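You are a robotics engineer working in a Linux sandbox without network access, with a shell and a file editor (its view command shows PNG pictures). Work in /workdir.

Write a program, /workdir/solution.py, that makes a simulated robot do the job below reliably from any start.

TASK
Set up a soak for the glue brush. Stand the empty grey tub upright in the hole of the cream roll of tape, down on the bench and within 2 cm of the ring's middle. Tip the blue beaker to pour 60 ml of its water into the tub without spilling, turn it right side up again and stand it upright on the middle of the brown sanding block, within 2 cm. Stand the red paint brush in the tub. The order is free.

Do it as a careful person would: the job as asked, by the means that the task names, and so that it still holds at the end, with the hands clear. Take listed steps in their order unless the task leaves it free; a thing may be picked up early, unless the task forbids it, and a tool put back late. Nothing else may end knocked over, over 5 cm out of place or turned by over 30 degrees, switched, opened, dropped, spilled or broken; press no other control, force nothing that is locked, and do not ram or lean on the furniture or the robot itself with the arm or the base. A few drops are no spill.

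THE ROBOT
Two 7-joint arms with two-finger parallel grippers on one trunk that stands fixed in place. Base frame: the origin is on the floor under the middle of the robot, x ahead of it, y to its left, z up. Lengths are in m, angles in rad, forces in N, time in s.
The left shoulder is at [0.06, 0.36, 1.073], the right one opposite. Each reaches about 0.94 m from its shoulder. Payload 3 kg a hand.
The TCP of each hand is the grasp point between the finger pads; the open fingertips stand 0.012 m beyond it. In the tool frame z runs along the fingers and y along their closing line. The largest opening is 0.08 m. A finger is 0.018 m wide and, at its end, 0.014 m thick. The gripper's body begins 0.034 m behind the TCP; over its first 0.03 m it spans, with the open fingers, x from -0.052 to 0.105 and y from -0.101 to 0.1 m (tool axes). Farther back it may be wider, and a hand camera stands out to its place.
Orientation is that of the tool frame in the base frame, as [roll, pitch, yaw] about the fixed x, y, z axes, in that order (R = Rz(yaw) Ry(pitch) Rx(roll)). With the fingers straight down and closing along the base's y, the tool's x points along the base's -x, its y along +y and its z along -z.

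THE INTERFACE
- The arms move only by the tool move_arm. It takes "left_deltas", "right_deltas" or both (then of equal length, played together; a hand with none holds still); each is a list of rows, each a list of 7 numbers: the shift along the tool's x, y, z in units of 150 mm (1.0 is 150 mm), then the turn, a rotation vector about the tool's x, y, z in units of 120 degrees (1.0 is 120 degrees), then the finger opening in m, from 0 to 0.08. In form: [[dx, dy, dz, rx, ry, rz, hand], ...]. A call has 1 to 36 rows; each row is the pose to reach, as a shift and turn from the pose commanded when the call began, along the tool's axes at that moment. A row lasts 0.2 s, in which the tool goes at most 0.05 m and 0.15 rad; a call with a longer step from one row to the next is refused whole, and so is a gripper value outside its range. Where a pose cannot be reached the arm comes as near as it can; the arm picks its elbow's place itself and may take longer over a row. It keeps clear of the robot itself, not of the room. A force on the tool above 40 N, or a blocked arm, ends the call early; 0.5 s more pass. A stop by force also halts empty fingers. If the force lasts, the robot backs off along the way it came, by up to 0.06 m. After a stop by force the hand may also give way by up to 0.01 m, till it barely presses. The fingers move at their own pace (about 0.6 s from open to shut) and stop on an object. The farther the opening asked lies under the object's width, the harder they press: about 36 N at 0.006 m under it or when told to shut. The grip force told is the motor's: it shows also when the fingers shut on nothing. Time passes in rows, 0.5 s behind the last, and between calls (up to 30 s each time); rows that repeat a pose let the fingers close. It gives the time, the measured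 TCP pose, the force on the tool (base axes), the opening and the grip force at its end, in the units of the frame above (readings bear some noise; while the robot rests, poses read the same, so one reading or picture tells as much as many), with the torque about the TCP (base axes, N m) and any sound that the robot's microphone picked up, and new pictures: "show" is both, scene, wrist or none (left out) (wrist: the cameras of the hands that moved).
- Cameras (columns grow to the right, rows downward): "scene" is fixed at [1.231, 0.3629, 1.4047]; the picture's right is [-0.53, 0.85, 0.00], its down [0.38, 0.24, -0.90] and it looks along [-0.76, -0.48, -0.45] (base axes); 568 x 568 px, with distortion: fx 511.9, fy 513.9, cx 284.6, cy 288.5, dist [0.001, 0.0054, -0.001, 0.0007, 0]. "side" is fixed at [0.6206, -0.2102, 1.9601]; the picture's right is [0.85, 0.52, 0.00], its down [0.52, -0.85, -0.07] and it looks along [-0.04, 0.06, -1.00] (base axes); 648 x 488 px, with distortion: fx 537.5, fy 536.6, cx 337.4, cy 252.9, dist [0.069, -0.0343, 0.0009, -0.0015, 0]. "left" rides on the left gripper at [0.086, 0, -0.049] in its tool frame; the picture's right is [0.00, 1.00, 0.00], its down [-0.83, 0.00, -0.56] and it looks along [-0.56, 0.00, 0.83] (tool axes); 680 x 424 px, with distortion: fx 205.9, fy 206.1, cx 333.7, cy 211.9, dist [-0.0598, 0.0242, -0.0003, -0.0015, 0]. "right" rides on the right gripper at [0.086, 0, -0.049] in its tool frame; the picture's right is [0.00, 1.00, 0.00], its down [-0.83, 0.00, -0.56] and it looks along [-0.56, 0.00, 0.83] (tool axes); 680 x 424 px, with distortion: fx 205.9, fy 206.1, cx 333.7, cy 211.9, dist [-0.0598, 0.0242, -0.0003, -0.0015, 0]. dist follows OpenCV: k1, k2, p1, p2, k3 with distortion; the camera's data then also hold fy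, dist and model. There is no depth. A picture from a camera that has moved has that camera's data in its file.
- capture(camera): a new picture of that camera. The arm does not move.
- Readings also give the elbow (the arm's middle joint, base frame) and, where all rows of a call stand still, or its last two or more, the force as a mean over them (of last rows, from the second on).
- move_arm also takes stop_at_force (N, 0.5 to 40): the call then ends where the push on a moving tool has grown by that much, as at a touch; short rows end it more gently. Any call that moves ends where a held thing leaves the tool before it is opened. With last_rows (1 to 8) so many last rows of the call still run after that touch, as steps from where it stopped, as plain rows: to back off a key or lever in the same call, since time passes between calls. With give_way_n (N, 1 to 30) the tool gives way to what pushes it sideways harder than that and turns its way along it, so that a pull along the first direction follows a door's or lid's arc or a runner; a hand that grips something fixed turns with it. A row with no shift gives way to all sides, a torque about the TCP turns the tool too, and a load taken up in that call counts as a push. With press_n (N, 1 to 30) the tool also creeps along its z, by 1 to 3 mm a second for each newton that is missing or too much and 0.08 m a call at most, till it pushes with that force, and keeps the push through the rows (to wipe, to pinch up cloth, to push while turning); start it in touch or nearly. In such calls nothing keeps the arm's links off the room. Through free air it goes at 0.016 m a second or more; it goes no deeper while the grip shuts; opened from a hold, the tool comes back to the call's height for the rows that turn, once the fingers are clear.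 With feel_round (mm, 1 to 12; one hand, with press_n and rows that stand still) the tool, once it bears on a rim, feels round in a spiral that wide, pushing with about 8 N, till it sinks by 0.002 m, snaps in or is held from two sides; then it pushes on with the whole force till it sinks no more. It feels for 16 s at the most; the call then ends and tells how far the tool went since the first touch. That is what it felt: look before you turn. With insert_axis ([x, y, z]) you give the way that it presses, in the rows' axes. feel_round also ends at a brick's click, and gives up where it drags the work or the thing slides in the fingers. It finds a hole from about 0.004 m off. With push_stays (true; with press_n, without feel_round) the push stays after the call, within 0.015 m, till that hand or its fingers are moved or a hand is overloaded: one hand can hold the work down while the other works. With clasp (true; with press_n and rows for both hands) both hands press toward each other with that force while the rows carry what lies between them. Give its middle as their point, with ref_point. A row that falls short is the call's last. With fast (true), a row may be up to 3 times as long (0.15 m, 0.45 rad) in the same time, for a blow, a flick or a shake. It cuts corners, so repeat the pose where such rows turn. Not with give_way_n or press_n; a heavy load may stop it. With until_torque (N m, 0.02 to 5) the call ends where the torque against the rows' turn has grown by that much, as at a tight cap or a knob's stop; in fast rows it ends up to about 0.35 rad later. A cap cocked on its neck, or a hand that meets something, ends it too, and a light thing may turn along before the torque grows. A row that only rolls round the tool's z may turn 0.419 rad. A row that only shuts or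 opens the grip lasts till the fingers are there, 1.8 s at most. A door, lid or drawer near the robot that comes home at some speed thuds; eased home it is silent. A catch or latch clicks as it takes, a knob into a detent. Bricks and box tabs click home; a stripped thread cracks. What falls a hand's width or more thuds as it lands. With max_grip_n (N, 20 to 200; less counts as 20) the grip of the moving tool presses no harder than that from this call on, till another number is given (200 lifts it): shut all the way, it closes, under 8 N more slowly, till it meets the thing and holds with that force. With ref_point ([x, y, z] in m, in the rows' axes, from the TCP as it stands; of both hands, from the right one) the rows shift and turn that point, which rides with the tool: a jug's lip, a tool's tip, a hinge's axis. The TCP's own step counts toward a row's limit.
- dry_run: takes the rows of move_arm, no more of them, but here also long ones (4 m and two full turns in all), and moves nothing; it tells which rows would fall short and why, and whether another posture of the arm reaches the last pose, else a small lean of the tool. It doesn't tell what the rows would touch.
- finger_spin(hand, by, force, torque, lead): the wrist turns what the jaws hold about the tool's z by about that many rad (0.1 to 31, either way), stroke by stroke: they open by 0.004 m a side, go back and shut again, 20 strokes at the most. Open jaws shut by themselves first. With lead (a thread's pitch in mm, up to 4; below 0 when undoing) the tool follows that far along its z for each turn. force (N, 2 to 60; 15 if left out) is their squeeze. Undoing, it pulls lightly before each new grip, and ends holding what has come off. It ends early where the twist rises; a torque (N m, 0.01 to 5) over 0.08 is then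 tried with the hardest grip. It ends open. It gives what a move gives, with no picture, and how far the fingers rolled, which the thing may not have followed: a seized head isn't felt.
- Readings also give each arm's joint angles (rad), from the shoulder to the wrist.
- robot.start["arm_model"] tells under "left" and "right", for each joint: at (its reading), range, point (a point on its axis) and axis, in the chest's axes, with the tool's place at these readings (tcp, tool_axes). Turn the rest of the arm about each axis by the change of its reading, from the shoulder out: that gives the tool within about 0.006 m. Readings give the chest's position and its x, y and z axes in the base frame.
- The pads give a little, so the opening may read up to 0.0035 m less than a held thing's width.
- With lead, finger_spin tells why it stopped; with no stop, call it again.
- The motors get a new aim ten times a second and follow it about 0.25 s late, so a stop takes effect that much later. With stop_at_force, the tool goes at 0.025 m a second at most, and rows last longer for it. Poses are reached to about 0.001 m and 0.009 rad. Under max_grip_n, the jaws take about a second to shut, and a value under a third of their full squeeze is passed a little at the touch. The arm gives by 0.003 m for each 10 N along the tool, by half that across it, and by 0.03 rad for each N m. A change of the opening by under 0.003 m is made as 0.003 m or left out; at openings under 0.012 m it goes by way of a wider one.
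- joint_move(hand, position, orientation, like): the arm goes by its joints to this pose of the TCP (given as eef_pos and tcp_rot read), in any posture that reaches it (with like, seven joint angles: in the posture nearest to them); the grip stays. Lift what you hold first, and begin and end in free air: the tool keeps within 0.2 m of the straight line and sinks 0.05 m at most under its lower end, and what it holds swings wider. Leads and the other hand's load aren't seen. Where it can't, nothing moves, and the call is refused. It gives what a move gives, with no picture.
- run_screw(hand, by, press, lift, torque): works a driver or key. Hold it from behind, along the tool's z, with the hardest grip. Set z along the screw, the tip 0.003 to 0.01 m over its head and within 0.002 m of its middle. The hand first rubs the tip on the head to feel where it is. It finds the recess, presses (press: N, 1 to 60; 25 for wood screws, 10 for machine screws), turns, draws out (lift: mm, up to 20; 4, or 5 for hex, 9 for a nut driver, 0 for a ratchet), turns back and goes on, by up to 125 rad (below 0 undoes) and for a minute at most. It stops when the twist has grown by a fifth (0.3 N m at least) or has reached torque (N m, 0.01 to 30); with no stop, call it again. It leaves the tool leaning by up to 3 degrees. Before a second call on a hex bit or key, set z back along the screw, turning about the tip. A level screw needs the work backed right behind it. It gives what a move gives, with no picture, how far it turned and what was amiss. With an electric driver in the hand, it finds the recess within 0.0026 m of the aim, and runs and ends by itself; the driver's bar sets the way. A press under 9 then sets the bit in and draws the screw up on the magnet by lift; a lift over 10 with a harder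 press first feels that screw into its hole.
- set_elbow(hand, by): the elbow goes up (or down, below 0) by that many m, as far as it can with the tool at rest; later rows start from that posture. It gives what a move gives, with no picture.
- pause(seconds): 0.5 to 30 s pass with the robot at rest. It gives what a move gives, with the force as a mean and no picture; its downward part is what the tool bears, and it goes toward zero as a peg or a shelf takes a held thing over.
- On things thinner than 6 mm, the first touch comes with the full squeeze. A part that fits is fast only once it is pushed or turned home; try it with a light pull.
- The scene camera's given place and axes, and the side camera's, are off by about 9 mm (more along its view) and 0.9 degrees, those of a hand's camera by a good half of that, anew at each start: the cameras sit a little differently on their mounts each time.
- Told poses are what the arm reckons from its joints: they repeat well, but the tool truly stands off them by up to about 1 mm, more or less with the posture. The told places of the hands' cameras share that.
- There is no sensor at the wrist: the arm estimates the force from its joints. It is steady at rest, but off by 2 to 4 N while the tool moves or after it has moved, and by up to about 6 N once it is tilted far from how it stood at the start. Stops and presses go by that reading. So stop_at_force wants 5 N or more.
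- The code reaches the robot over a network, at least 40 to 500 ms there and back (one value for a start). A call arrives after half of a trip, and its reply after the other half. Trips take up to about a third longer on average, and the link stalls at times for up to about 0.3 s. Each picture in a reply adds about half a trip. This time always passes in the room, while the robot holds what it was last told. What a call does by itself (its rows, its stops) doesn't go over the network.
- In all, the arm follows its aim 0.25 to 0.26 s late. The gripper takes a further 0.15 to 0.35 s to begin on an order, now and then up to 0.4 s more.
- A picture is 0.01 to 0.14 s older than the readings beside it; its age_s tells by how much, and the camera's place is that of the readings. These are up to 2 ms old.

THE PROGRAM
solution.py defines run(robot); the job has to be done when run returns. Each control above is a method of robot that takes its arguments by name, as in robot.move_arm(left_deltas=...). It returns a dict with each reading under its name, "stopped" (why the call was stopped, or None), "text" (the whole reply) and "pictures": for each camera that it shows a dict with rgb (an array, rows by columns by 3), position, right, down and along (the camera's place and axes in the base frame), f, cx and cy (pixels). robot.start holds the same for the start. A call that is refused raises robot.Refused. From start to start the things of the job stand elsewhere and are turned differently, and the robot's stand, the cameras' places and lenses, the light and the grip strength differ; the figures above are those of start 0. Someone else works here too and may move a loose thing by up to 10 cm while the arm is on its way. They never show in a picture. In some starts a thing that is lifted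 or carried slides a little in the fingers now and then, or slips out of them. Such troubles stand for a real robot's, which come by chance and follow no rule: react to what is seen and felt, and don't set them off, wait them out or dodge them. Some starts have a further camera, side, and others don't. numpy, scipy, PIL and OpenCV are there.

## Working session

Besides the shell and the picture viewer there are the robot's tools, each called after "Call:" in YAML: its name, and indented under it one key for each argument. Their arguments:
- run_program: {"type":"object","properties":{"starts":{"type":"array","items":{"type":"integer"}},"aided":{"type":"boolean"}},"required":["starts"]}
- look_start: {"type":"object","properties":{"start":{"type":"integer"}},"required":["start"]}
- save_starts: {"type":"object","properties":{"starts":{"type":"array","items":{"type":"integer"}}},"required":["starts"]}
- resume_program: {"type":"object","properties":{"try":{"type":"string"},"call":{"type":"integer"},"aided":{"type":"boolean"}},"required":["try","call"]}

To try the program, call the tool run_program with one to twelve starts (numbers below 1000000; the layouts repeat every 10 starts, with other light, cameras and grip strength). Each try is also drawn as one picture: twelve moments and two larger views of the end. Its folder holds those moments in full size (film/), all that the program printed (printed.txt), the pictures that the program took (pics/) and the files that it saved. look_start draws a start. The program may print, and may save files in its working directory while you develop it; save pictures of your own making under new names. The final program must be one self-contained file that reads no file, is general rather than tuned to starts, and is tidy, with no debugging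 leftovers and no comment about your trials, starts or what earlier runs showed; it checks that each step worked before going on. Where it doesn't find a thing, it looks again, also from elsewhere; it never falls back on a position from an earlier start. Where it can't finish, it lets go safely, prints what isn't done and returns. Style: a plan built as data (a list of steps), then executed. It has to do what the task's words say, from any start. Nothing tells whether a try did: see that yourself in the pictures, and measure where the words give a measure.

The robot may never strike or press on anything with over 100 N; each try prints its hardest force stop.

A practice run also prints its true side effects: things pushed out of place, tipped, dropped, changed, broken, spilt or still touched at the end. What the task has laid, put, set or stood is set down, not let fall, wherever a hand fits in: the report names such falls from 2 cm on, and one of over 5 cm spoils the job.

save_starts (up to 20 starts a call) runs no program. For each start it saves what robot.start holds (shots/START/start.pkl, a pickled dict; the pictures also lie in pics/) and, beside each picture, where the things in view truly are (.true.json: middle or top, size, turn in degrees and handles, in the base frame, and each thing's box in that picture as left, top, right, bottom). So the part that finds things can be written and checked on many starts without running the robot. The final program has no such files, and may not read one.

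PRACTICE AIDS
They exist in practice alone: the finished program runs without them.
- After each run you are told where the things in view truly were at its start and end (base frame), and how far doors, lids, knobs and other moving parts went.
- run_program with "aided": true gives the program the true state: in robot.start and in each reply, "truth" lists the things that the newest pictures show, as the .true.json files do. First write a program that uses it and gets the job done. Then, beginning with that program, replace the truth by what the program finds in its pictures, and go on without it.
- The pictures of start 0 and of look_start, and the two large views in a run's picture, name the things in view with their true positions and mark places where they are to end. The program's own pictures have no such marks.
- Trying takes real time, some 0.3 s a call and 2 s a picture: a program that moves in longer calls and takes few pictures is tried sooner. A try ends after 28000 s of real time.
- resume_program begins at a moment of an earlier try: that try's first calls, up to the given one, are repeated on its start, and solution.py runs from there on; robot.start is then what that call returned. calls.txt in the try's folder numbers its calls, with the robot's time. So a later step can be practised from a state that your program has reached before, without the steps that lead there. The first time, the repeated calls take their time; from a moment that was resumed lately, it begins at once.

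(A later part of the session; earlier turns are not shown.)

```bash
cd /workdir; ls; ls src; wc -l src/*; cat b.sh mk.sh
```

```text
b.sh
c1.py
c2.py
c3.py
c4.py
c5.py
cal.pkl
cal7.pkl
cal7_0.pkl
cal7_1.pkl
camlib.py
data.py
data2.py
dl.py
e1.py
e2.py
e3.py
e4.py
e5.py
e6.py
e7.py
ev.py
f1.py
f2.py
f3.py
f4.py
fx2.pkl
gs.sh
k1.py
k2.py
k3.py
k4.py
k5.py
k6.py
kin.py
lib0.py
lm.py
mk.sh
mode.py
mont.py
pics
runs
sh.sh
shots
solution.py
src
start0
t1.py
t2.py
t3.py
t4.py
tr.py
v
w1.py
w2.py
w3.py
w4.py
w5.py
w6.py
w7.py
w8.py
wood.pkl
a_head.py
b_arm.py
c_routes.py
d_camera.py
dev.py
devrun.py
e_find.py
f_water.py
g_job.py
x_dose.py
   98 src/a_head.py
  186 src/b_arm.py
  152 src/c_routes.py
  177 src/d_camera.py
   20 src/dev.py
    4 src/devrun.py
  220 src/e_find.py
  105 src/f_water.py
  473 src/g_job.py
    6 src/x_dose.py
 1441 total
./mk.sh src/a_head.py src/b_arm.py src/c_routes.py src/d_camera.py src/e_find.py src/f_water.py src/g_job.py src/dev.py src/devrun.py
#!/bin/bash
# usage: mk.sh files...
cat "$@" > solution.py && python3 -c "
import runpy; g=runpy.run_path('solution.py'); assert callable(g['run']); print('built', len(open('solution.py').readlines()), 'lines')" && (python3 -m pyflakes solution.py 2>/dev/null | grep -v "imported but unused" ; true)
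```

```bash
cd /workdir; cat src/g_job.py
```

```text
# ---------------------------------------------------------------- the job

# For the left hand, mirrored for the right: x, y, height over the bench, heading and lean in degrees.
VIEWPOINTS = [(0.62, 0.28, 0.28, 0, 0), (0.64, 0.42, 0.20, -50, 0), (0.70, 0.28, 0.19, 0, 30),
              (0.62, 0.10, 0.20, 50, 0), (0.66, 0.05, 0.25, 0, 10)]
PARKING = (0.50, 0.45, 0.30, 0, 0)
WORK_AREA = (0.42, -0.75), (1.0, 0.65)
POSTS = {"tub": (TUB_R, TUB_H), "ring": (RING_R, RING_H), "beaker": (BEAKER_R, BEAKER_H), "block": (0.06, 0.03)}
PERCHES = {"tub": [0, RING_H], "beaker": [0, BLOCK_SIZE[2]]}
# The openings that hold a thing, how much of a turn in the fingers its outline tells, and a good fit's support.
Hold = namedtuple("Hold", "narrowest widest slack support")
HOLDS = {"tub": Hold(0.068, 0.079, 0.1, 0.7), "beaker": Hold(0.056, 0.070, 0.001, 0.7),
         "brush": Hold(0.012, 0.030, 0.15, 0.5)}
BRUSH_JAWS = 0.045
GENTLY = dict(speed=0.08, spin=0.35)


class Hand(Arm):
    """An arm with its camera."""

    mount, wood = Pose(np.zeros(3), np.eye(3)), np.zeros(3)

    def snap(self):
        return PIC(self, self.robot.capture(camera=self.side))["pictures"][self.side], self.pose, self.opening

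    def look(self):
        return View(*self.snap(), self.mount, self.wood)

    def viewpoint(self, x, y, height, heading, lean):
        side = np.sign(self.shoulder[1])
        return Pose(np.array([x, side * y, BENCH_GUESS + height]), tool_axes(np.pi + side * rad(heading), rad(lean)))

    def sweep(self, shift):
        """Look over this side of the bench and calibrate the camera; gives the views and the bench's height."""
        shots = []
        for number, viewpoint in enumerate(VIEWPOINTS):
            (self.move if number else self.travel)(self.viewpoint(*viewpoint).shifted(shift))
            shots.append(self.snap())
        views = [View(*shot, Hand.mount, Hand.wood) for shot in shots]
        self.mount, bench = calibrate(views)
        self.wood = wood_tone(views, bench)
        return [View(*shot, self.mount, self.wood) for shot in shots], bench

    def withdraw(self, height):
        """Draw the fingers back and rise to a height, where they are lower."""
        if self.pose.p[2] < height - 0.03:
            back = backed_off(self.aim)
            self.glide(back, speed=0.05)
            self.glide(back.shifted(UP * max(0, height - back.p[2])))


class Job:
    """What is known of the bench, and the robot's skills. Only one hand works at a time."""

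    def __init__(self, robot):
        self.hands = [Hand(robot, "left"), Hand(robot, "right")]
        self.hand = self.hands[1]
        self.bench, self.sweeps = BENCH_GUESS, 0
        self.at = {}
        self.load = self.held = self.origin = self.trail = None
        self.water = self.keep = self.pouring = None

    # ---- getting about

    def park(self):
        self.hand.withdraw(self.bench + 0.24)
        self.hand.travel(self.hand.viewpoint(*PARKING))

    def use(self, hand):
        """Get a hand ready for a swing through free air, with the other out of its way."""
        if hand is not self.hand:
            self.park()
        self.hand = hand
        hand.withdraw(self.bench + 0.2)

    def rate(self, hand, routes, ignored, **options):
        posts = [(*self.at[name].p[:2], radius, self.at[name].p[2] + height)
                 for name, (radius, height) in POSTS.items() if name != ignored]
        return rate_routes(hand.chain, routes, posts, self.bench, **options)

    def start_route(self, name, routes, sequel=None, **options):
        """Swing the better placed hand to the start of the best way to take a thing, minding what follows."""
        ranked = []
        for hand in self.hands:
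            choices = self.rate(hand, routes(hand), name, **options)
            for choice in list({choice.tag: choice for choice in reversed(choices)}.values()):
                ranked.append((choice.cost, hand, choice))
        ranked = sorted(ranked, key=lambda entry: entry[0])[:6]
        if sequel:
            onward = [self.rate(hand, sequel(choice), name, posture=choice.posture) for _, hand, choice in ranked]
            ranked = [(cost + ways[0].cost, hand, choice) for (cost, hand, choice), ways in zip(ranked, onward) if ways]
        if not ranked:
            raise Setback(f"there is no way to reach the {name}")
        _, hand, choice = min(ranked, key=lambda entry: entry[0])
        self.use(hand)
        hand.swing(choice.poses[0], choice.posture)
        return choice.tag

    def best_way(self, routes):
        """The best of some ways to go on with the held thing."""
        ways = self.rate(self.hand, routes, self.load, posture=self.hand.posture)
        if not ways:
            raise Setback(f"there is no way to go on with the {self.load}")
        return ways[0]

    # ---- seeing

    def sweep(self):
        """Search the whole bench, each time from slightly different places; gives likely poses of each thing."""
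        views, heights = [], []
        shift = 0.02 * min(self.sweeps, 1) * level(2.4 * self.sweeps)
        self.sweeps += 1
        for hand in self.hands:
            self.use(hand)
            seen, height = hand.sweep(shift)
            views, heights = views + seen, heights + [height]
        self.bench = np.mean(heights)
        return {name: search(views, shape, self.bench, *WORK_AREA) for name, shape in SHAPES.items()}

    def survey(self):
        self.at = {name: found[0][1] for name, found in self.sweep().items() if found[0][0] > 0.15}

    def all_found(self):
        return len(self.at) == len(SHAPES)

    def spot(self, view, name, guess=None, roam=True):
        """Find a thing in a picture, where it was or (with `roam`) near there; tells whether it is seen."""
        shape, guess, perches = SHAPES[name], guess or self.at[name], PERCHES.get(name, [0])
        view = view.without(part.points[::3] for other in {"tub", "beaker", self.load} - {name, None}
                            for part in placed(SHAPES[other], self.at[other]))
        fits = [settle(view, shape, guess)]
        DBG.append(f"   spot {name} again {np.round(fits[0][0].p, 4)} support {fits[0][1].support:.2f} seen {fits[0][1].seen:.2f} moved {1000 * apart(fits[0][0].p, guess.p):.1f}")
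        if roam and (fits[0][1].support < 0.75 or fits[0][1].seen < 0.3):
            for perch in perches:
                score, pose = search([view], shape, self.bench + perch, guess.p - 0.14, guess.p + 0.14, 1)[0]
                pose, result = settle(view, shape, pose)
                DBG.append(f"   spot {name} search {np.round(pose.p, 4)} score {score:.2f} support {result.support:.2f} seen {result.seen:.2f}")
                if score > shape.least_score * result.seen ** 3:
                    fits.append((pose, result))
        pose, result = max(fits, key=lambda entry: entry[1].support * min(1, entry[1].seen / 0.4))
        if result.support < 0.5 or result.seen < 0.3:
            return False
        perch = min(perches, key=lambda perch: abs(self.bench + perch - pose.p[2]))
        self.at[name] = Pose(at_height(pose.p, self.bench + perch), turn(UP * bearing(pose.R[:, 0])))
        return True

    def look_down_on(self, spot, height=0.2, turned=0.0):
        hand = min(self.hands, key=lambda hand: apart(hand.shoulder, spot))
        heading, reach = hand.outward(spot), np.clip(apart(hand.shoulder, spot), 0.45, 0.72)
        self.use(hand)
        hand.travel(Pose(at_height(hand.shoulder + reach * level(heading), self.bench + height),
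                         tool_axes(heading + np.pi + turned)))
        return hand.look()

    def find(self, name):
        """Look for a thing from above; failing that, from another side and then all over the bench."""
        if any(self.spot(self.look_down_on(self.at[name].p, *view), name) for view in [(0.2, 0), (0.27, 0.7)]):
            return
        if not any(self.spot(self.look_down_on(guess.p), name, guess) for _, guess in self.sweep()[name]):
            raise Setback(f"the {name} is nowhere to be seen")

    def follow(self, view, name):
        """See that a thing is still where the hand is going, and correct its place."""
        if not self.spot(view, name, roam=False):
            raise Setback(f"the {name} is no longer where it was")

    # ---- holding

    def take(self, name, grip, stations):
        """Close in on a thing, looking at it from each station, and grip it."""
        hand = self.hand
        self.follow(hand.look(), name)
        for station in stations:
            hand.move(station(grip(self.at[name])))
            self.follow(hand.look(), name)
        hand.jaws = BRUSH_JAWS if name == "brush" else OPEN
        goal = grip(self.at[name])
        hand.move(stations[-1](goal), hold=0.2)
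        if not hand.glide(goal, stop_at_force=8) and hand.pose.gap(goal)[0] > 0.003:
            raise Setback(f"the fingers met something on their way to the {name}")
        hand.grip(0.0)
        held = hand.pose.inverse() @ self.at[name]
        self.load, self.held = name, Pose(held.p * [1, 0, 1], held.R)
        self.origin, self.trail = self.at[name], []
        self.watch()

    def holds(self):
        hold = HOLDS.get(self.load)
        return hold and hold.narrowest < self.hand.opening < hold.widest and self.hand.squeeze > 5

    def watch(self):
        """See how the held thing lies in the fingers by now; gives the view."""
        view, hold = self.hand.look(), HOLDS[self.load]
        held, result = track(view, SHAPES[self.load], self.held, hold.slack, hold.support)
        DBG.append(f"   watch {self.load} {np.round(held.p * 1000, 1)} turn {np.degrees(self.held.gap(held)[1]):.1f} support {result.support:.2f}")
        if not self.holds() or result.support < hold.support - 0.13:
            raise Setback(f"the {self.load} does not lie in the fingers as it should")
        self.held = held
        self.at[self.load] = self.hand.pose @ held
        return view

    def carry(self, *poses, **options):
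        self.hand.move(*poses, **options)
        self.trail += poses

    def lift(self, height, **options):
        """Raise the held thing to a height; a grip in which it has sunk is not good for carrying."""
        self.carry(self.hand.aim.shifted(UP * (height - self.origin.p[2])), **options)
        self.watch()
        if self.at[self.load].p[2] < height - 0.01:
            raise Setback(f"the {self.load} has slid down in the fingers")

    def tool_for(self, goal):
        return goal @ self.held.inverse()

    def lower(self, goal, force):
        """Lower the held thing till it is borne; gives its height over the goal."""
        down = self.tool_for(goal)
        if self.hand.pose.p[2] > down.p[2] + 0.05:
            self.hand.glide(down.shifted(UP * 0.04), **GENTLY)
        if self.hand.glide(down.shifted(UP * 0.008), stop_at_force=force):
            self.hand.glide(down.shifted(-UP * 0.003), speed=0.012, stop_at_force=force)
        self.at[self.load] = self.hand.pose @ self.held
        return self.at[self.load].p[2] - goal.p[2]

    def release(self, opening=OPEN):
        self.load = None
        self.hand.grip(opening)
        self.hand.withdraw(self.bench + 0.2)

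    def let_go(self):
        """Put back what is still held, and draw the open hand clear."""
        if self.holds():
            if self.trail:
                self.hand.glide(*reversed(self.trail), **GENTLY)
            self.lower(self.origin, 8)
        elif self.load:
            self.at[self.load] = Pose(at_height(self.hand.pose.p, self.bench), self.origin.R)
        self.release()

    # ---- the tub

    def take_tub(self):
        self.find("ring")
        self.find("tub")
        way = self.start_route("tub", lambda hand: tub_routes(hand, self.at["tub"].p, self.at["ring"].p))
        self.take("tub", lambda tub: tub_grip(tub.p, *way),
                  [lambda grip: grip.shifted(UP * 0.075), lambda grip: grip.shifted(UP * 0.042)])

    def seat_tub(self):
        start, ring = self.origin.p, self.at["ring"].p
        path = np.linspace(start, ring, 20)
        height = 0.035 + max(self.at[name].p[2] + top for name, (radius, top) in POSTS.items() if name != "tub"
                            and min(apart(self.at[name].p, point) for point in path) < radius + TUB_R + 0.02)

        def over(spot, z):
            return Pose(at_height(spot, z), self.origin.R)

        self.lift(height, speed=0.05)
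        self.carry(self.tool_for(over(ring, height)), speed=0.1)
        for nudge in (0, 0.0025, -0.0025):
            self.follow(self.watch(), "ring")
            self.hand.move(self.tool_for(over(self.at["ring"].p, self.bench + RING_H + 0.007)), stop_at_force=10)
            self.follow(self.watch(), "ring")
            spot = self.at["ring"].p + nudge * unit(self.hand.pose.R[:, 0] * [1, 1, 0])
            left = self.lower(over(spot, self.bench), 20)
            if 0.004 < left < RING_H - 0.007:
                self.watch()
                spot = self.at["tub"].p
                left = self.lower(over(spot, self.bench), 20)
            if left < 0.005:
                self.at["tub"] = over(spot, self.bench)
                return self.release()
            self.hand.move(self.hand.pose.shifted(UP * (RING_H + 0.012 - left)), speed=0.04)
        raise Setback("the tub does not go into the ring")

    def tub_is_seated(self):
        self.find("tub")
        self.find("ring")
        tub, ring = self.at["tub"].p, self.at["ring"].p
        return apart(tub, ring) < 0.008 and tub[2] < self.bench + 0.01

    # ---- the beaker

    def take_beaker(self):
        if self.load == "beaker":
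            return
        for name in ("block" if self.dose_is_poured() else "tub", "beaker"):
            self.find(name)

        def pours(choice):
            held = choice.poses[2].inverse() @ self.at["beaker"]
            return pour_routes(choice.poses[0], held, self.at["tub"].p, rad(76))

        way = self.start_route("beaker", lambda hand: beaker_routes(hand, self.at["beaker"].p), pours)
        self.take("beaker", lambda beaker: beaker_grip(beaker.p, *way), [lambda grip: beside(grip).shifted(UP * 0.03), beside])
        self.lift(self.bench + TUB_H + 0.025, speed=0.04, hold=0.6)
        self.gauge()

    def gauge(self, least=5.0, most=150.0):
        """Read the water in the held beaker and how the beaker leans; gives the ml, or None if unclear."""
        view = self.watch()
        held, volume, evidence = read_water(view, self.held, least, most)
        if held.gap(self.held)[1] > rad(4):
            held = track(view, SHAPES["beaker"], held, HOLDS["beaker"].slack, HOLDS["beaker"].support)[0]
            held, volume, evidence = read_water(view, held, least, most)
        DBG.append(f"   gauge V {volume:.1f} tilt {np.degrees(tilt_of(self.hand.pose @ held)):.1f} turn {np.degrees(self.held.gap(held)[1]):.1f} evidence {np.round(evidence, 2)}")
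        if evidence.min() < 0.25:
            return None
        self.held = held
        self.at["beaker"] = self.hand.pose @ held
        return volume

    def tip(self, tilt, spin, hold=0.0):
        """Bring the beaker to a tilt, its lip staying over the tub."""
        heading, skew = self.pouring
        lipped = with_lip(self.held, skew)
        now = tilt_of(self.hand.aim @ lipped)
        tilts = np.linspace(now, tilt, 2 + int(abs(tilt - now) / rad(5)))[1:]
        self.hand.move(*[tipped_beaker(self.at["tub"].p, heading, t) @ lipped.inverse() for t in tilts],
                       speed=0.08, spin=spin, hold=hold)

    def gauge_upright(self):
        for wait in (1, 8, 8):
            self.hand.rest(wait)
            volume = self.gauge()
            if volume:
                return volume
        raise Setback("the water's level is not to be seen")

    def pour(self):
        way = self.best_way(pour_routes(self.hand.aim, self.held, self.at["tub"].p, rad(76)))
        self.pouring = way.tag
        self.carry(*way.poses[:6], **GENTLY)
        self.water = self.gauge_upright()
        try:
            self.tip(min(rad(50), tilt_retaining(self.water) - rad(8)), 0.3, hold=0.4)
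            before = self.held
            self.follow(self.watch(), "tub")
            self.gauge(self.water - 10, self.water + 10)
            if tilt_of(self.at["beaker"]) < tilt_of(self.hand.pose @ before) + rad(4):
                self.held = Pose(self.held.place(UP * BEAKER_H) - before.R[:, 2] * BEAKER_H, before.R)
            self.keep = self.water - DOSE if self.keep is None else self.keep
            tilt = tilt_retaining(self.keep + 6)
            for _ in range(6):
                self.tip(tilt, 0.1, hold=2.0)
                expected = water_volume(tilt, BRIMMING_MARK)
                volume = self.gauge(most=self.water + 3) if expected < 56 else None
                if volume is None:
                    self.tip(0, 0.3, hold=8)
                    self.water = self.gauge_upright()
                else:
                    self.water, tilt = volume, tilt_of(self.at["beaker"])
                if self.water < self.keep + 1.5:
                    break
                tilt += min(rad(6), tilt_retaining(self.keep) - tilt_retaining(self.water))
        finally:
            if self.holds():
                self.tip(0, 0.3)

    def dose_is_poured(self):
        return self.keep is not None and self.water < self.keep + 3

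    def stand_beaker(self):
        self.hand.rest(4)
        self.gauge(self.water - 8, self.water + 8)
        for _ in range(3):
            before = self.at["block"].p
            way = self.best_way(set_down_routes(self.hand.aim, self.held, before + UP * BLOCK_SIZE[2]))
            self.carry(*way.poses[:6], **GENTLY)
            if not self.spot(self.watch(), "block"):
                raise Setback("the block is no longer where it was")
            if apart(before, self.at["block"].p) < 0.015:
                break
        goal = Pose(self.at["block"].p + UP * BLOCK_SIZE[2], turn(UP * way.tag))
        self.carry(way.poses[6].shifted(self.at["block"].p - before), **GENTLY)
        self.hand.move(goal.shifted(UP * 0.025) @ with_lip(self.held, 0).inverse(), hold=0.6, **GENTLY)
        self.gauge(self.water - 8, self.water + 8)
        goal = Pose(goal.p, goal.R @ with_lip(self.held, 0).R.T @ self.held.R)
        if self.lower(goal, 6) > 0.008:
            raise Setback("the beaker met something above the block")
        self.at["beaker"] = goal
        self.release()

    def beaker_is_on_block(self):
        self.find("beaker")
        self.find("block")
        beaker, block = self.at["beaker"].p, self.at["block"].p
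        return apart(beaker, block) < 0.015 and beaker[2] > self.bench + 0.02

    # ---- the brush

    def take_brush(self):
        self.find("tub")
        self.find("brush")

        def dips(choice):
            return dip_routes(choice.poses[0], choice.poses[2].inverse() @ self.at["brush"], self.at["tub"].p)

        way = self.start_route("brush", lambda hand: brush_routes(self.at["brush"]), dips, fingers=False)
        self.take("brush", lambda brush: brush_grip(brush, *way),
                  [lambda grip: grip.shifted(UP * 0.09), lambda grip: grip.shifted(UP * 0.03)])

    def stand_brush(self):
        self.carry(self.hand.aim.shifted(UP * 0.2), speed=0.1)
        self.watch()
        way = self.best_way(dip_routes(self.hand.aim, self.held, self.at["tub"].p))
        self.carry(*way.poses[:10])
        self.watch()
        over, floor, rim = dip_poses(self.at["tub"].p, way.tag, self.held)
        self.carry(over)
        if self.hand.glide(floor.shifted(UP * 0.01), stop_at_force=8):
            self.hand.glide(floor, rim, speed=0.02, stop_at_force=6)
        if self.hand.pose.p[2] > floor.p[2] + 0.02:
            raise Setback("the brush met something above the tub's floor")
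        self.release(BRUSH_JAWS)
        self.hand.withdraw(self.bench + 0.28)
        self.hand.jaws = OPEN

    def brush_is_standing(self):
        for turned in (0, 0.8):
            view = self.look_down_on(self.at["tub"].p, 0.28, turned)
            self.spot(view, "tub")
            DBG.append(f"   leaning {leaning_brush(view, self.at['tub'].p):.2f}")
            if leaning_brush(view, self.at["tub"].p) > 0.5:
                return True
        return False


# ---------------------------------------------------------------- the plan

Step = namedtuple("Step", "name actions check")
ATTEMPTS = 6
PLAN = [
    Step("find the things on the bench", [Job.survey], Job.all_found),
    Step("stand the tub in the ring", [Job.take_tub, Job.seat_tub], Job.tub_is_seated),
    Step("pour 60 ml into the tub", [Job.take_beaker, Job.pour], Job.dose_is_poured),
    Step("stand the beaker on the block", [Job.take_beaker, Job.stand_beaker], Job.beaker_is_on_block),
    Step("stand the brush in the tub", [Job.take_brush, Job.stand_brush], Job.brush_is_standing),
]


def carry_out(job, step, setbacks):
    """Do a step till its check holds; tells whether it did."""
    for attempt in range(ATTEMPTS):
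        try:
            TAG[0] = step.name.split()[2]
            if attempt and step.check(job):
                return True
            for action in step.actions:
                TAG[0] = action.__name__
                action(job)
            TAG[0] = step.check.__name__
            if step.check(job):
                return True
            raise Setback("the check failed")
        except setbacks as setback:
            print(f"Setback in '{step.name}': {setback}")
            DBG.append(f"SETBACK {setback}")
            TAG[0] = "let_go"
            job.let_go()
    return False


def job(robot):
    job = Job(robot)
    undone = list(PLAN)
    while undone and carry_out(job, undone[0], (Setback, robot.Refused)):
        undone.pop(0)
    job.park()
    if job.keep is not None:
        print(f"Poured {DOSE + job.keep - job.water:.0f} ml.")
    print("Not done: " + "; ".join(step.name for step in undone) if undone else "All done.")
```

```bash
cd /workdir; cat src/a_head.py src/b_arm.py src/f_water.py
```

```text
"""Set up a soak for the glue brush.

The tub goes into the tape ring, 60 ml of water are poured into it, the beaker is stood on the
sanding block and the brush in the tub. Everything is found with the two hand cameras.
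Lengths are in m, angles in rad and volumes in ml.
"""
from collections import namedtuple
from copy import copy
from itertools import combinations, product

import cv2
import numpy as np
from scipy import ndimage
from scipy.optimize import brentq, least_squares, minimize
from scipy.spatial.transform import Rotation

rad = np.radians
UP = np.array([0.0, 0.0, 1.0])

DOSE = 60.0
BENCH_GUESS = 0.85
TUB_R, TUB_H, TUB_FLOOR = 0.038, 0.085, 0.004
RING_R, RING_CORE_R, RING_H = 0.056, 0.041, 0.025
BEAKER_R, BEAKER_FOOT_R, BEAKER_H = 0.034, 0.027, 0.080
BLOCK_SIZE = np.array([0.110, 0.062, 0.030])
BRUSH_HALF_THICK = 0.006
OPEN = 0.08


class Setback(Exception):
    """A step did not work out; it may be tried again."""


# ---------------------------------------------------------------- geometry

def unit(v):
    return v / np.linalg.norm(v, axis=-1, keepdims=True)


def level(heading):
    return np.array([np.cos(heading), np.sin(heading), 0.0])


def bearing(v):
    return np.arctan2(v[1], v[0])


def turn(rotvec):
    return Rotation.from_rotvec(rotvec).as_matrix()


def rotvec_of(matrix):
    return Rotation.from_matrix(matrix).as_rotvec()


def apart(a, b):
    """Distance of two points as seen from above."""
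    return np.hypot(a[0] - b[0], a[1] - b[1])


def at_height(point, z):
    return np.array([point[0], point[1], z])


class Pose(namedtuple("Pose", "p R")):
    """A rigid placement: origin p and axes R (as columns)."""

    def __matmul__(self, other):
        return Pose(self.p + self.R @ other.p, self.R @ other.R)

    def inverse(self):
        return Pose(-self.R.T @ self.p, self.R.T)

    def place(self, points):
        return np.asarray(points) @ self.R.T + self.p

    def shifted(self, by):
        return Pose(self.p + by, self.R)

    def toward(self, other, share):
        spin = turn(share * rotvec_of(self.R.T @ other.R))
        return Pose(self.p + share * (other.p - self.p), self.R @ spin)

    def gap(self, other):
        return np.linalg.norm(other.p - self.p), np.linalg.norm(rotvec_of(self.R.T @ other.R))


def tool_axes(heading, lean=0.0):
    """Fingers down with the camera toward `heading`; `lean` swings the fingertips that way."""
    z = level(heading) * np.sin(lean) - UP * np.cos(lean)
    x = level(heading) * np.cos(lean) + UP * np.sin(lean)
    return np.column_stack([x, np.cross(z, x), z])


def box_points(xs, ys, zs):
    return np.array(list(product(xs, ys, zs)), float)


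# ---------------------------------------------------------------- the arms

HAND_HULL = np.vstack([
    box_points([-0.022, 0.022], np.linspace(-0.101, 0.101, 9), [-0.034]),
    box_points([-0.032, 0.032], np.linspace(-0.101, 0.101, 9), [-0.06, -0.10]),
    box_points([-0.052], [-0.025, 0, 0.025], [-0.034, -0.08]),
    box_points([0.068, 0.105], [-0.02, 0, 0.02], [-0.034, -0.07]),
    box_points([-0.045, 0.045], [-0.045, 0.045], [-0.14, -0.2]),
])
FINGER_HULL = np.vstack([box_points([-0.009, 0.009], [-0.054, -0.04, 0.04, 0.054], [0.012]),
                         box_points([-0.011, 0.011], [-0.066, 0.066], [-0.025])])
WRIST_RADIUS = 0.075


class Chain:
    """Forward and inverse kinematics of one arm, for many postures at once."""

    def __init__(self, start, side):
        model, chest = start["arm_model"][side], np.array(start["chest position"])
        self.home = np.array(model["at"])
        self.low, self.high = np.array(model["range"]).T
        self.points = np.array(model["point"]) + chest
        self.axes = unit(np.array(model["axis"]))
        self.tool = Pose(np.array(model["tcp"]) + chest, np.array(model["tool_axes"]).T)

    def forward(self, q):
        """Tool origins, tool axes, joint points and Jacobians (turns weighted by 0.3 m)."""
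        R, t = np.tile(np.eye(3), (len(q), 1, 1)), np.zeros((len(q), 3))
        points, axes = [], []
        for point, axis, angle in zip(self.points, self.axes, (q - self.home).T):
            points.append(R @ point + t)
            axes.append(R @ axis)
            R = R @ turn(angle[:, None] * axis)
            t = points[-1] - R @ point
        points, axes, p = np.stack(points, 1), np.stack(axes, 1), R @ self.tool.p + t
        jacobian = np.concatenate([np.cross(axes, p[:, None] - points), 0.3 * axes], 2)
        return p, R @ self.tool.R, points, jacobian.transpose(0, 2, 1)

    def margins(self, q):
        return np.minimum(q - self.low, self.high - q)

    def solve(self, q, p, R, rounds):
        """Move the postures q toward the poses (p, R); also gives what is left of the way."""
        for _ in range(rounds):
            here, axes, _, jacobian = self.forward(q)
            miss = np.hstack([p - here, 0.3 * rotvec_of(R @ axes.transpose(0, 2, 1))])
            free = jacobian * np.clip(self.margins(q) / 0.5, 0.05, 1)[:, None]
            system = free @ jacobian.transpose(0, 2, 1) + 2e-4 * np.eye(6)
            step = (free.transpose(0, 2, 1) @ np.linalg.solve(system, miss[..., None]))[..., 0]
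            step /= np.maximum(1, np.abs(step).max(1, keepdims=True) / 0.3)
            q = np.clip(q + step, self.low, self.high)
        return q, np.linalg.norm(miss, axis=1)


Route = namedtuple("Route", "tag poses extra", defaults=[0.0])
Choice = namedtuple("Choice", "tag poses posture cost")


def clearance(points, posts, floor):
    """Least distance from each set of points to the floor and to upright posts (x, y, radius, top)."""
    least = points[..., 2].min(-1) - floor
    for x, y, radius, top in posts:
        out = np.hypot(points[..., 0] - x, points[..., 1] - y) - radius
        over = points[..., 2] - top
        away = np.where((out > 0) & (over > 0), np.hypot(out, over), np.maximum(out, over))
        least = np.minimum(least, away.min(-1))
    return least


def rate_routes(chain, routes, posts, floor, posture=None, fingers=True):
    """Rank equally long tool routes by reach, joint room and clearance; impossible ones are left out.

    With a posture they are followed from there, otherwise from any elbow-up posture.
    """
    if posture is None:
        seeds = [[0, 0.5, 0, 1.6, q5, 1.0, q7] for q5 in (-1.2, 1.2) for q7 in (-2.6, -0.9, 1.0)]
    else:
        seeds = [posture]
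    p = np.repeat([[pose.p for pose in route.poses] for route in routes], len(seeds), 0)
    R = np.repeat([[pose.R for pose in route.poses] for route in routes], len(seeds), 0)
    q, _ = chain.solve(np.tile(seeds, (len(routes), 1)).astype(float), p[:, 0], R[:, 0], 25)
    first, hull = q, np.vstack([HAND_HULL, FINGER_HULL]) if fingers else HAND_HULL
    worst, travel = np.zeros(len(q)), np.zeros(len(q))
    for k in range(p.shape[1]):
        before = q
        q, miss = chain.solve(q, p[:, k], R[:, k], 8)
        _, _, joints, jacobian = chain.forward(q)
        hand = p[:, k, None] + hull @ R[:, k].transpose(0, 2, 1)
        room = np.minimum(clearance(hand, posts, floor),
                          clearance(joints[:, 3:], posts, floor) - WRIST_RADIUS)
        overhang = np.maximum(hand[..., 0].max(1), joints[:, 5:, 0].max(1) + 0.05) - p[:, k, 0]
        agility = np.linalg.svd(jacobian, compute_uv=False)[:, -1]
        cost = (3 * np.maximum(0, 1 - chain.margins(q).min(1) / 0.45) ** 2
                + 4 * np.maximum(0, 1 - agility / 0.09) ** 2
                + 4 * np.maximum(0, 1 - room / 0.02) ** 2
                + 8 * np.maximum(0, overhang - 0.09) + 0.3 * np.abs(q[:, 2]))
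        worst = np.maximum(worst, np.where((miss > 0.0015) | (room < 0.002), np.inf, cost))
        travel += np.abs(q - before).max(1)
    total = worst + 0.15 * travel + np.repeat([route.extra for route in routes], len(seeds))
    return [Choice(routes[i // len(seeds)].tag, routes[i // len(seeds)].poses, first[i], total[i])
            for i in np.argsort(total) if np.isfinite(total[i])]


class Arm:
    """One arm with its gripper; keeps track of the measured and of the commanded pose."""

    def __init__(self, robot, side):
        self.robot, self.side = robot, side
        self.chain = Chain(robot.start, side)
        self.shoulder = self.chain.points[0]
        self.jaws = OPEN
        self.aim = None
        self.note(robot.start)

    def note(self, reply):
        """Take in the readings of a reply."""
        self.stopped = reply["stopped"]
        axes = Rotation.from_euler("xyz", reply[self.side + "_tcp_rot"]).as_matrix()
        self.pose = Pose(np.array(reply[self.side + "_eef_pos"]), axes)
        self.posture = np.array(reply[self.side + "_joint angles"])
        self.opening, self.squeeze = reply[self.side + "_opening"], reply[self.side + "_gripper_force"]
        if self.aim is None or self.stopped:
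            self.aim = self.pose
        elif np.linalg.norm(reply[self.side + "_ft_force"]) < 8:
            astray = np.dot(self.aim.gap(self.pose), [1, 0.15]) > 0.006
            self.aim = self.aim.toward(self.pose, 1 if astray else 0.2)
        TRACE(self, reply)

    def send(self, poses, **options):
        """Play the poses as rows; tells whether the call ran to its end."""
        back = self.aim.inverse()
        steps = [back @ pose for pose in poses]
        rows = [[*(s.p / 0.15), *(rotvec_of(s.R) / rad(120)), self.jaws] for s in steps]
        reply = self.robot.move_arm(**{self.side + "_deltas": np.array(rows).tolist()}, **options)
        self.aim = poses[-1]
        self.note(reply)
        return not self.stopped

    def glide(self, *poses, speed=0.15, spin=0.55, hold=0.0, **options):
        """Go through the poses with a soft start and end; tells whether nothing stopped the arm."""
        keys = [self.aim, *poses]
        gaps = np.array([a.gap(b) for a, b in zip(keys, keys[1:])])
        times = np.r_[0, np.cumsum(np.max(gaps / [speed, spin], axis=1) + 1e-6)]
        ramp = min(0.6, times[-1])
        count = int(np.ceil((times[-1] + ramp) / 0.2))
        clock = (np.arange(count) + 0.5) * (times[-1] + ramp) / count
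        pace = np.minimum(1, np.minimum(clock, clock[::-1]) / ramp)
        marks = np.interp(np.cumsum(pace) / pace.sum() * times[-1], times, np.arange(len(keys)))
        index = np.minimum(marks.astype(int), len(keys) - 2)
        rows = [keys[i].toward(keys[i + 1], mark - i) for i, mark in zip(index, marks)]
        rows += [poses[-1]] * int(round(hold / 0.2))
        return all(self.send(rows[i:i + 36], **options) for i in range(0, len(rows), 36))

    def move(self, *poses, **options):
        """Like glide, but the last pose has to be reached."""
        if not self.glide(*poses, **options):
            raise Setback(f"the {self.side} arm was stopped: {self.stopped}")
        shift, twist = self.pose.gap(poses[-1])
        if shift > 0.008 or twist > 0.05:
            raise Setback(f"the {self.side} arm fell short by {shift * 1000:.0f} mm")

    def swing(self, pose, posture):
        """Go through free air, by the joints, to the pose in the given posture."""
        reply = self.robot.joint_move(hand=self.side, position=pose.p.tolist(), like=posture.tolist(),
                                      orientation=Rotation.from_matrix(pose.R).as_euler("xyz").tolist())
        self.aim = pose
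        self.note(reply)
        if self.stopped:
            raise Setback(f"the {self.side} arm was stopped: {self.stopped}")

    def travel(self, pose):
        """Swing to a pose with the fingers down, in the arm's usual posture."""
        self.swing(pose, self.chain.solve(self.chain.home[None], pose.p[None], pose.R[None], 20)[0][0])

    def grip(self, opening):
        self.jaws = opening
        self.send([self.aim] * 3)

    def rest(self, seconds):
        self.note(self.robot.pause(seconds=seconds))

    def outward(self, point):
        """Heading from the shoulder to a point."""
        return bearing(point - self.shoulder)


# ---------------------------------------------------------------- things in the hand, and the water

BEAKER_FLOOR, BEAKER_BORE, BEAKER_TAPER = 0.004, 0.0248, 0.084
WATER_INDEX = 1.33
BRIMMING_MARK = BEAKER_H + 0.005  # water bulges a little before it runs over the lip
ROUND = hoops((0, 1), count=120)


def slid(held, x):
    """A pose in the tool's frame after a slide x[:3] and a turn x[3] between the pads."""
    return Pose(x[:3], turn([0, x[3], 0])) @ held


def track(view, shape, held, slack, enough):
    """Where a held thing is now, from where it was last seen in the hand; gives the pose and the fit."""
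    guesses = [[x, 0, z, 0] for x, z in scatter(0.008, 4)]
    guesses[1:1] = [[0, 0, 0, slack], [0, 0, 0, -slack]]
    result = best_fit(view.in_hand, lambda x: placed(shape, view.tool @ slid(held, x)),
                      np.array([0.01, 0.001, 0.01, slack]), [9, 5, 2.9, 2, 1.5], guesses, enough)
    return slid(held, result.x), result


def bore(z):
    return BEAKER_BORE + BEAKER_TAPER * z


def water_volume(tilt, mark):
    """What the tilted beaker holds when the water reaches up to `mark` on its low side."""
    z = BEAKER_FLOOR + (np.arange(400) + 0.5) / 400 * (BEAKER_H - BEAKER_FLOOR)
    edge = np.clip(((z - mark) / np.tan(max(tilt, 0.01)) + bore(mark)) / bore(z), -1, 1)
    areas = bore(z) ** 2 * (np.arccos(edge) - edge * np.sqrt(1 - edge ** 2))
    return 1e6 * areas.mean() * (BEAKER_H - BEAKER_FLOOR)


def tilt_retaining(volume):
    """The tilt at which this much water stays in the beaker."""
    return brentq(lambda tilt: water_volume(tilt, BRIMMING_MARK) - np.clip(volume, 1, 150), rad(5), rad(89))


def tilt_of(pose):
    return np.arccos(np.clip(pose.R[2, 2], -1, 1))


def water_edges(view, beaker, mark):
    """Pixels of the water's outline and of the floor's edge, and which of the latter lie dry."""
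    up = beaker.R[2]
    lean = np.hypot(*up[:2]) + 1e-9
    surface = mark * up[2] - bore(mark) * lean
    z = (surface - BEAKER_BORE * ROUND @ up) / np.maximum(up[2] + BEAKER_TAPER * ROUND @ up, 1e-3)
    z = np.clip(z, BEAKER_FLOOR, BEAKER_H)[:, None]
    floor = ROUND * bore(BEAKER_FLOOR) + UP * BEAKER_FLOOR
    depth = surface - floor @ up
    line = ROUND * bore(z) + UP * z + np.minimum(depth, 0)[:, None] * up * [1, 1, 0] / lean ** 2
    floor, below = beaker.place(floor), np.maximum(depth, 0)
    above = view.pose.p[2] - beaker.p[2] - surface
    aside, share = np.linalg.norm((floor - view.pose.p)[:, :2], axis=1), 1 / WATER_INDEX
    for _ in range(3):
        slant = np.arctan2(aside, above + share * below)
        share = np.cos(slant) / np.sqrt(WATER_INDEX ** 2 - np.sin(slant) ** 2)
    return view.project(np.array([beaker.place(line), floor + UP * ((1 - share) * below)[:, None]])), depth < 0


def read_water(view, held, least=5.0, most=150.0):
    """The beaker's pose in the hand, the ml of water in it, and how well the picture bears them out.

    The wall looks warmer under water and the floor warmer still; where the floor lies dry it is dark.
    """
    mouth = held.place(UP * BEAKER_H)
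    signs = cv2.merge([view.tones[..., 1], view.tones[..., 0] / 2, view.tones[..., 1] / 2 - view.tones[..., 0]])

    def turned(x):
        spin = turn([x[2], x[1], 0])
        return Pose(mouth + spin @ (held.p - mouth), spin @ held.R)

    def edges(x):
        return water_edges(view, view.tool @ turned(x), x[0])

    def volume(x):
        return water_volume(tilt_of(view.tool @ turned(x)), x[0])

    def falls(x, offsets):
        """The edges' pixels and outward normals, and how steeply the telling tone falls along these."""
        pixels, dry = edges(x)
        normals = unit((np.roll(pixels, -1, 1) - np.roll(pixels, 1, 1))[..., ::-1] * [-1, 1] + 1e-9)
        line, nudge = pixels[:, :, None] + normals[:, :, None] * offsets[:, None], 0.7 * normals[:, :, None]
        fall = sample(signs, line - nudge) - sample(signs, line + nudge)
        return pixels, normals, np.where(dry[:, None], [fall[0, ..., 1], fall[1, ..., 2]], fall[..., 0])

    def evidence(x):
        return np.tanh(falls(x, np.zeros(1))[2] / 0.1).mean((1, 2))

    guesses = [[mark, angle, 0] for mark in np.arange(0.012, 0.095, 0.002) for angle in rad(np.arange(-24, 25))]
    x = max((x for x in guesses if least <= volume(x) <= most), key=lambda x: evidence(x).sum() - 0.3 * abs(x[1]))
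    offsets = np.arange(-2, 2.1, 0.25)
    for _ in range(3):
        pixels, normals, fall = falls(x, offsets)
        peak = np.maximum(0, fall - 0.6 * fall.max(2, keepdims=True).clip(0)) + 1e-9
        seen = pixels + normals * (peak @ offsets / peak.sum(2))[..., None]
        weights = np.clip(fall.max(2) / 0.08, 0, 1)
        x = least_squares(lambda x: np.r_[(weights * soften(((edges(x)[0] - seen) * normals).sum(2), 0.4)).ravel(),
                                          turned(x).R[1, 2] / 0.03],
                          x, x_scale=[0.001, 0.01, 0.01], max_nfev=10).x
    return turned(x), volume(x), evidence(x)
```

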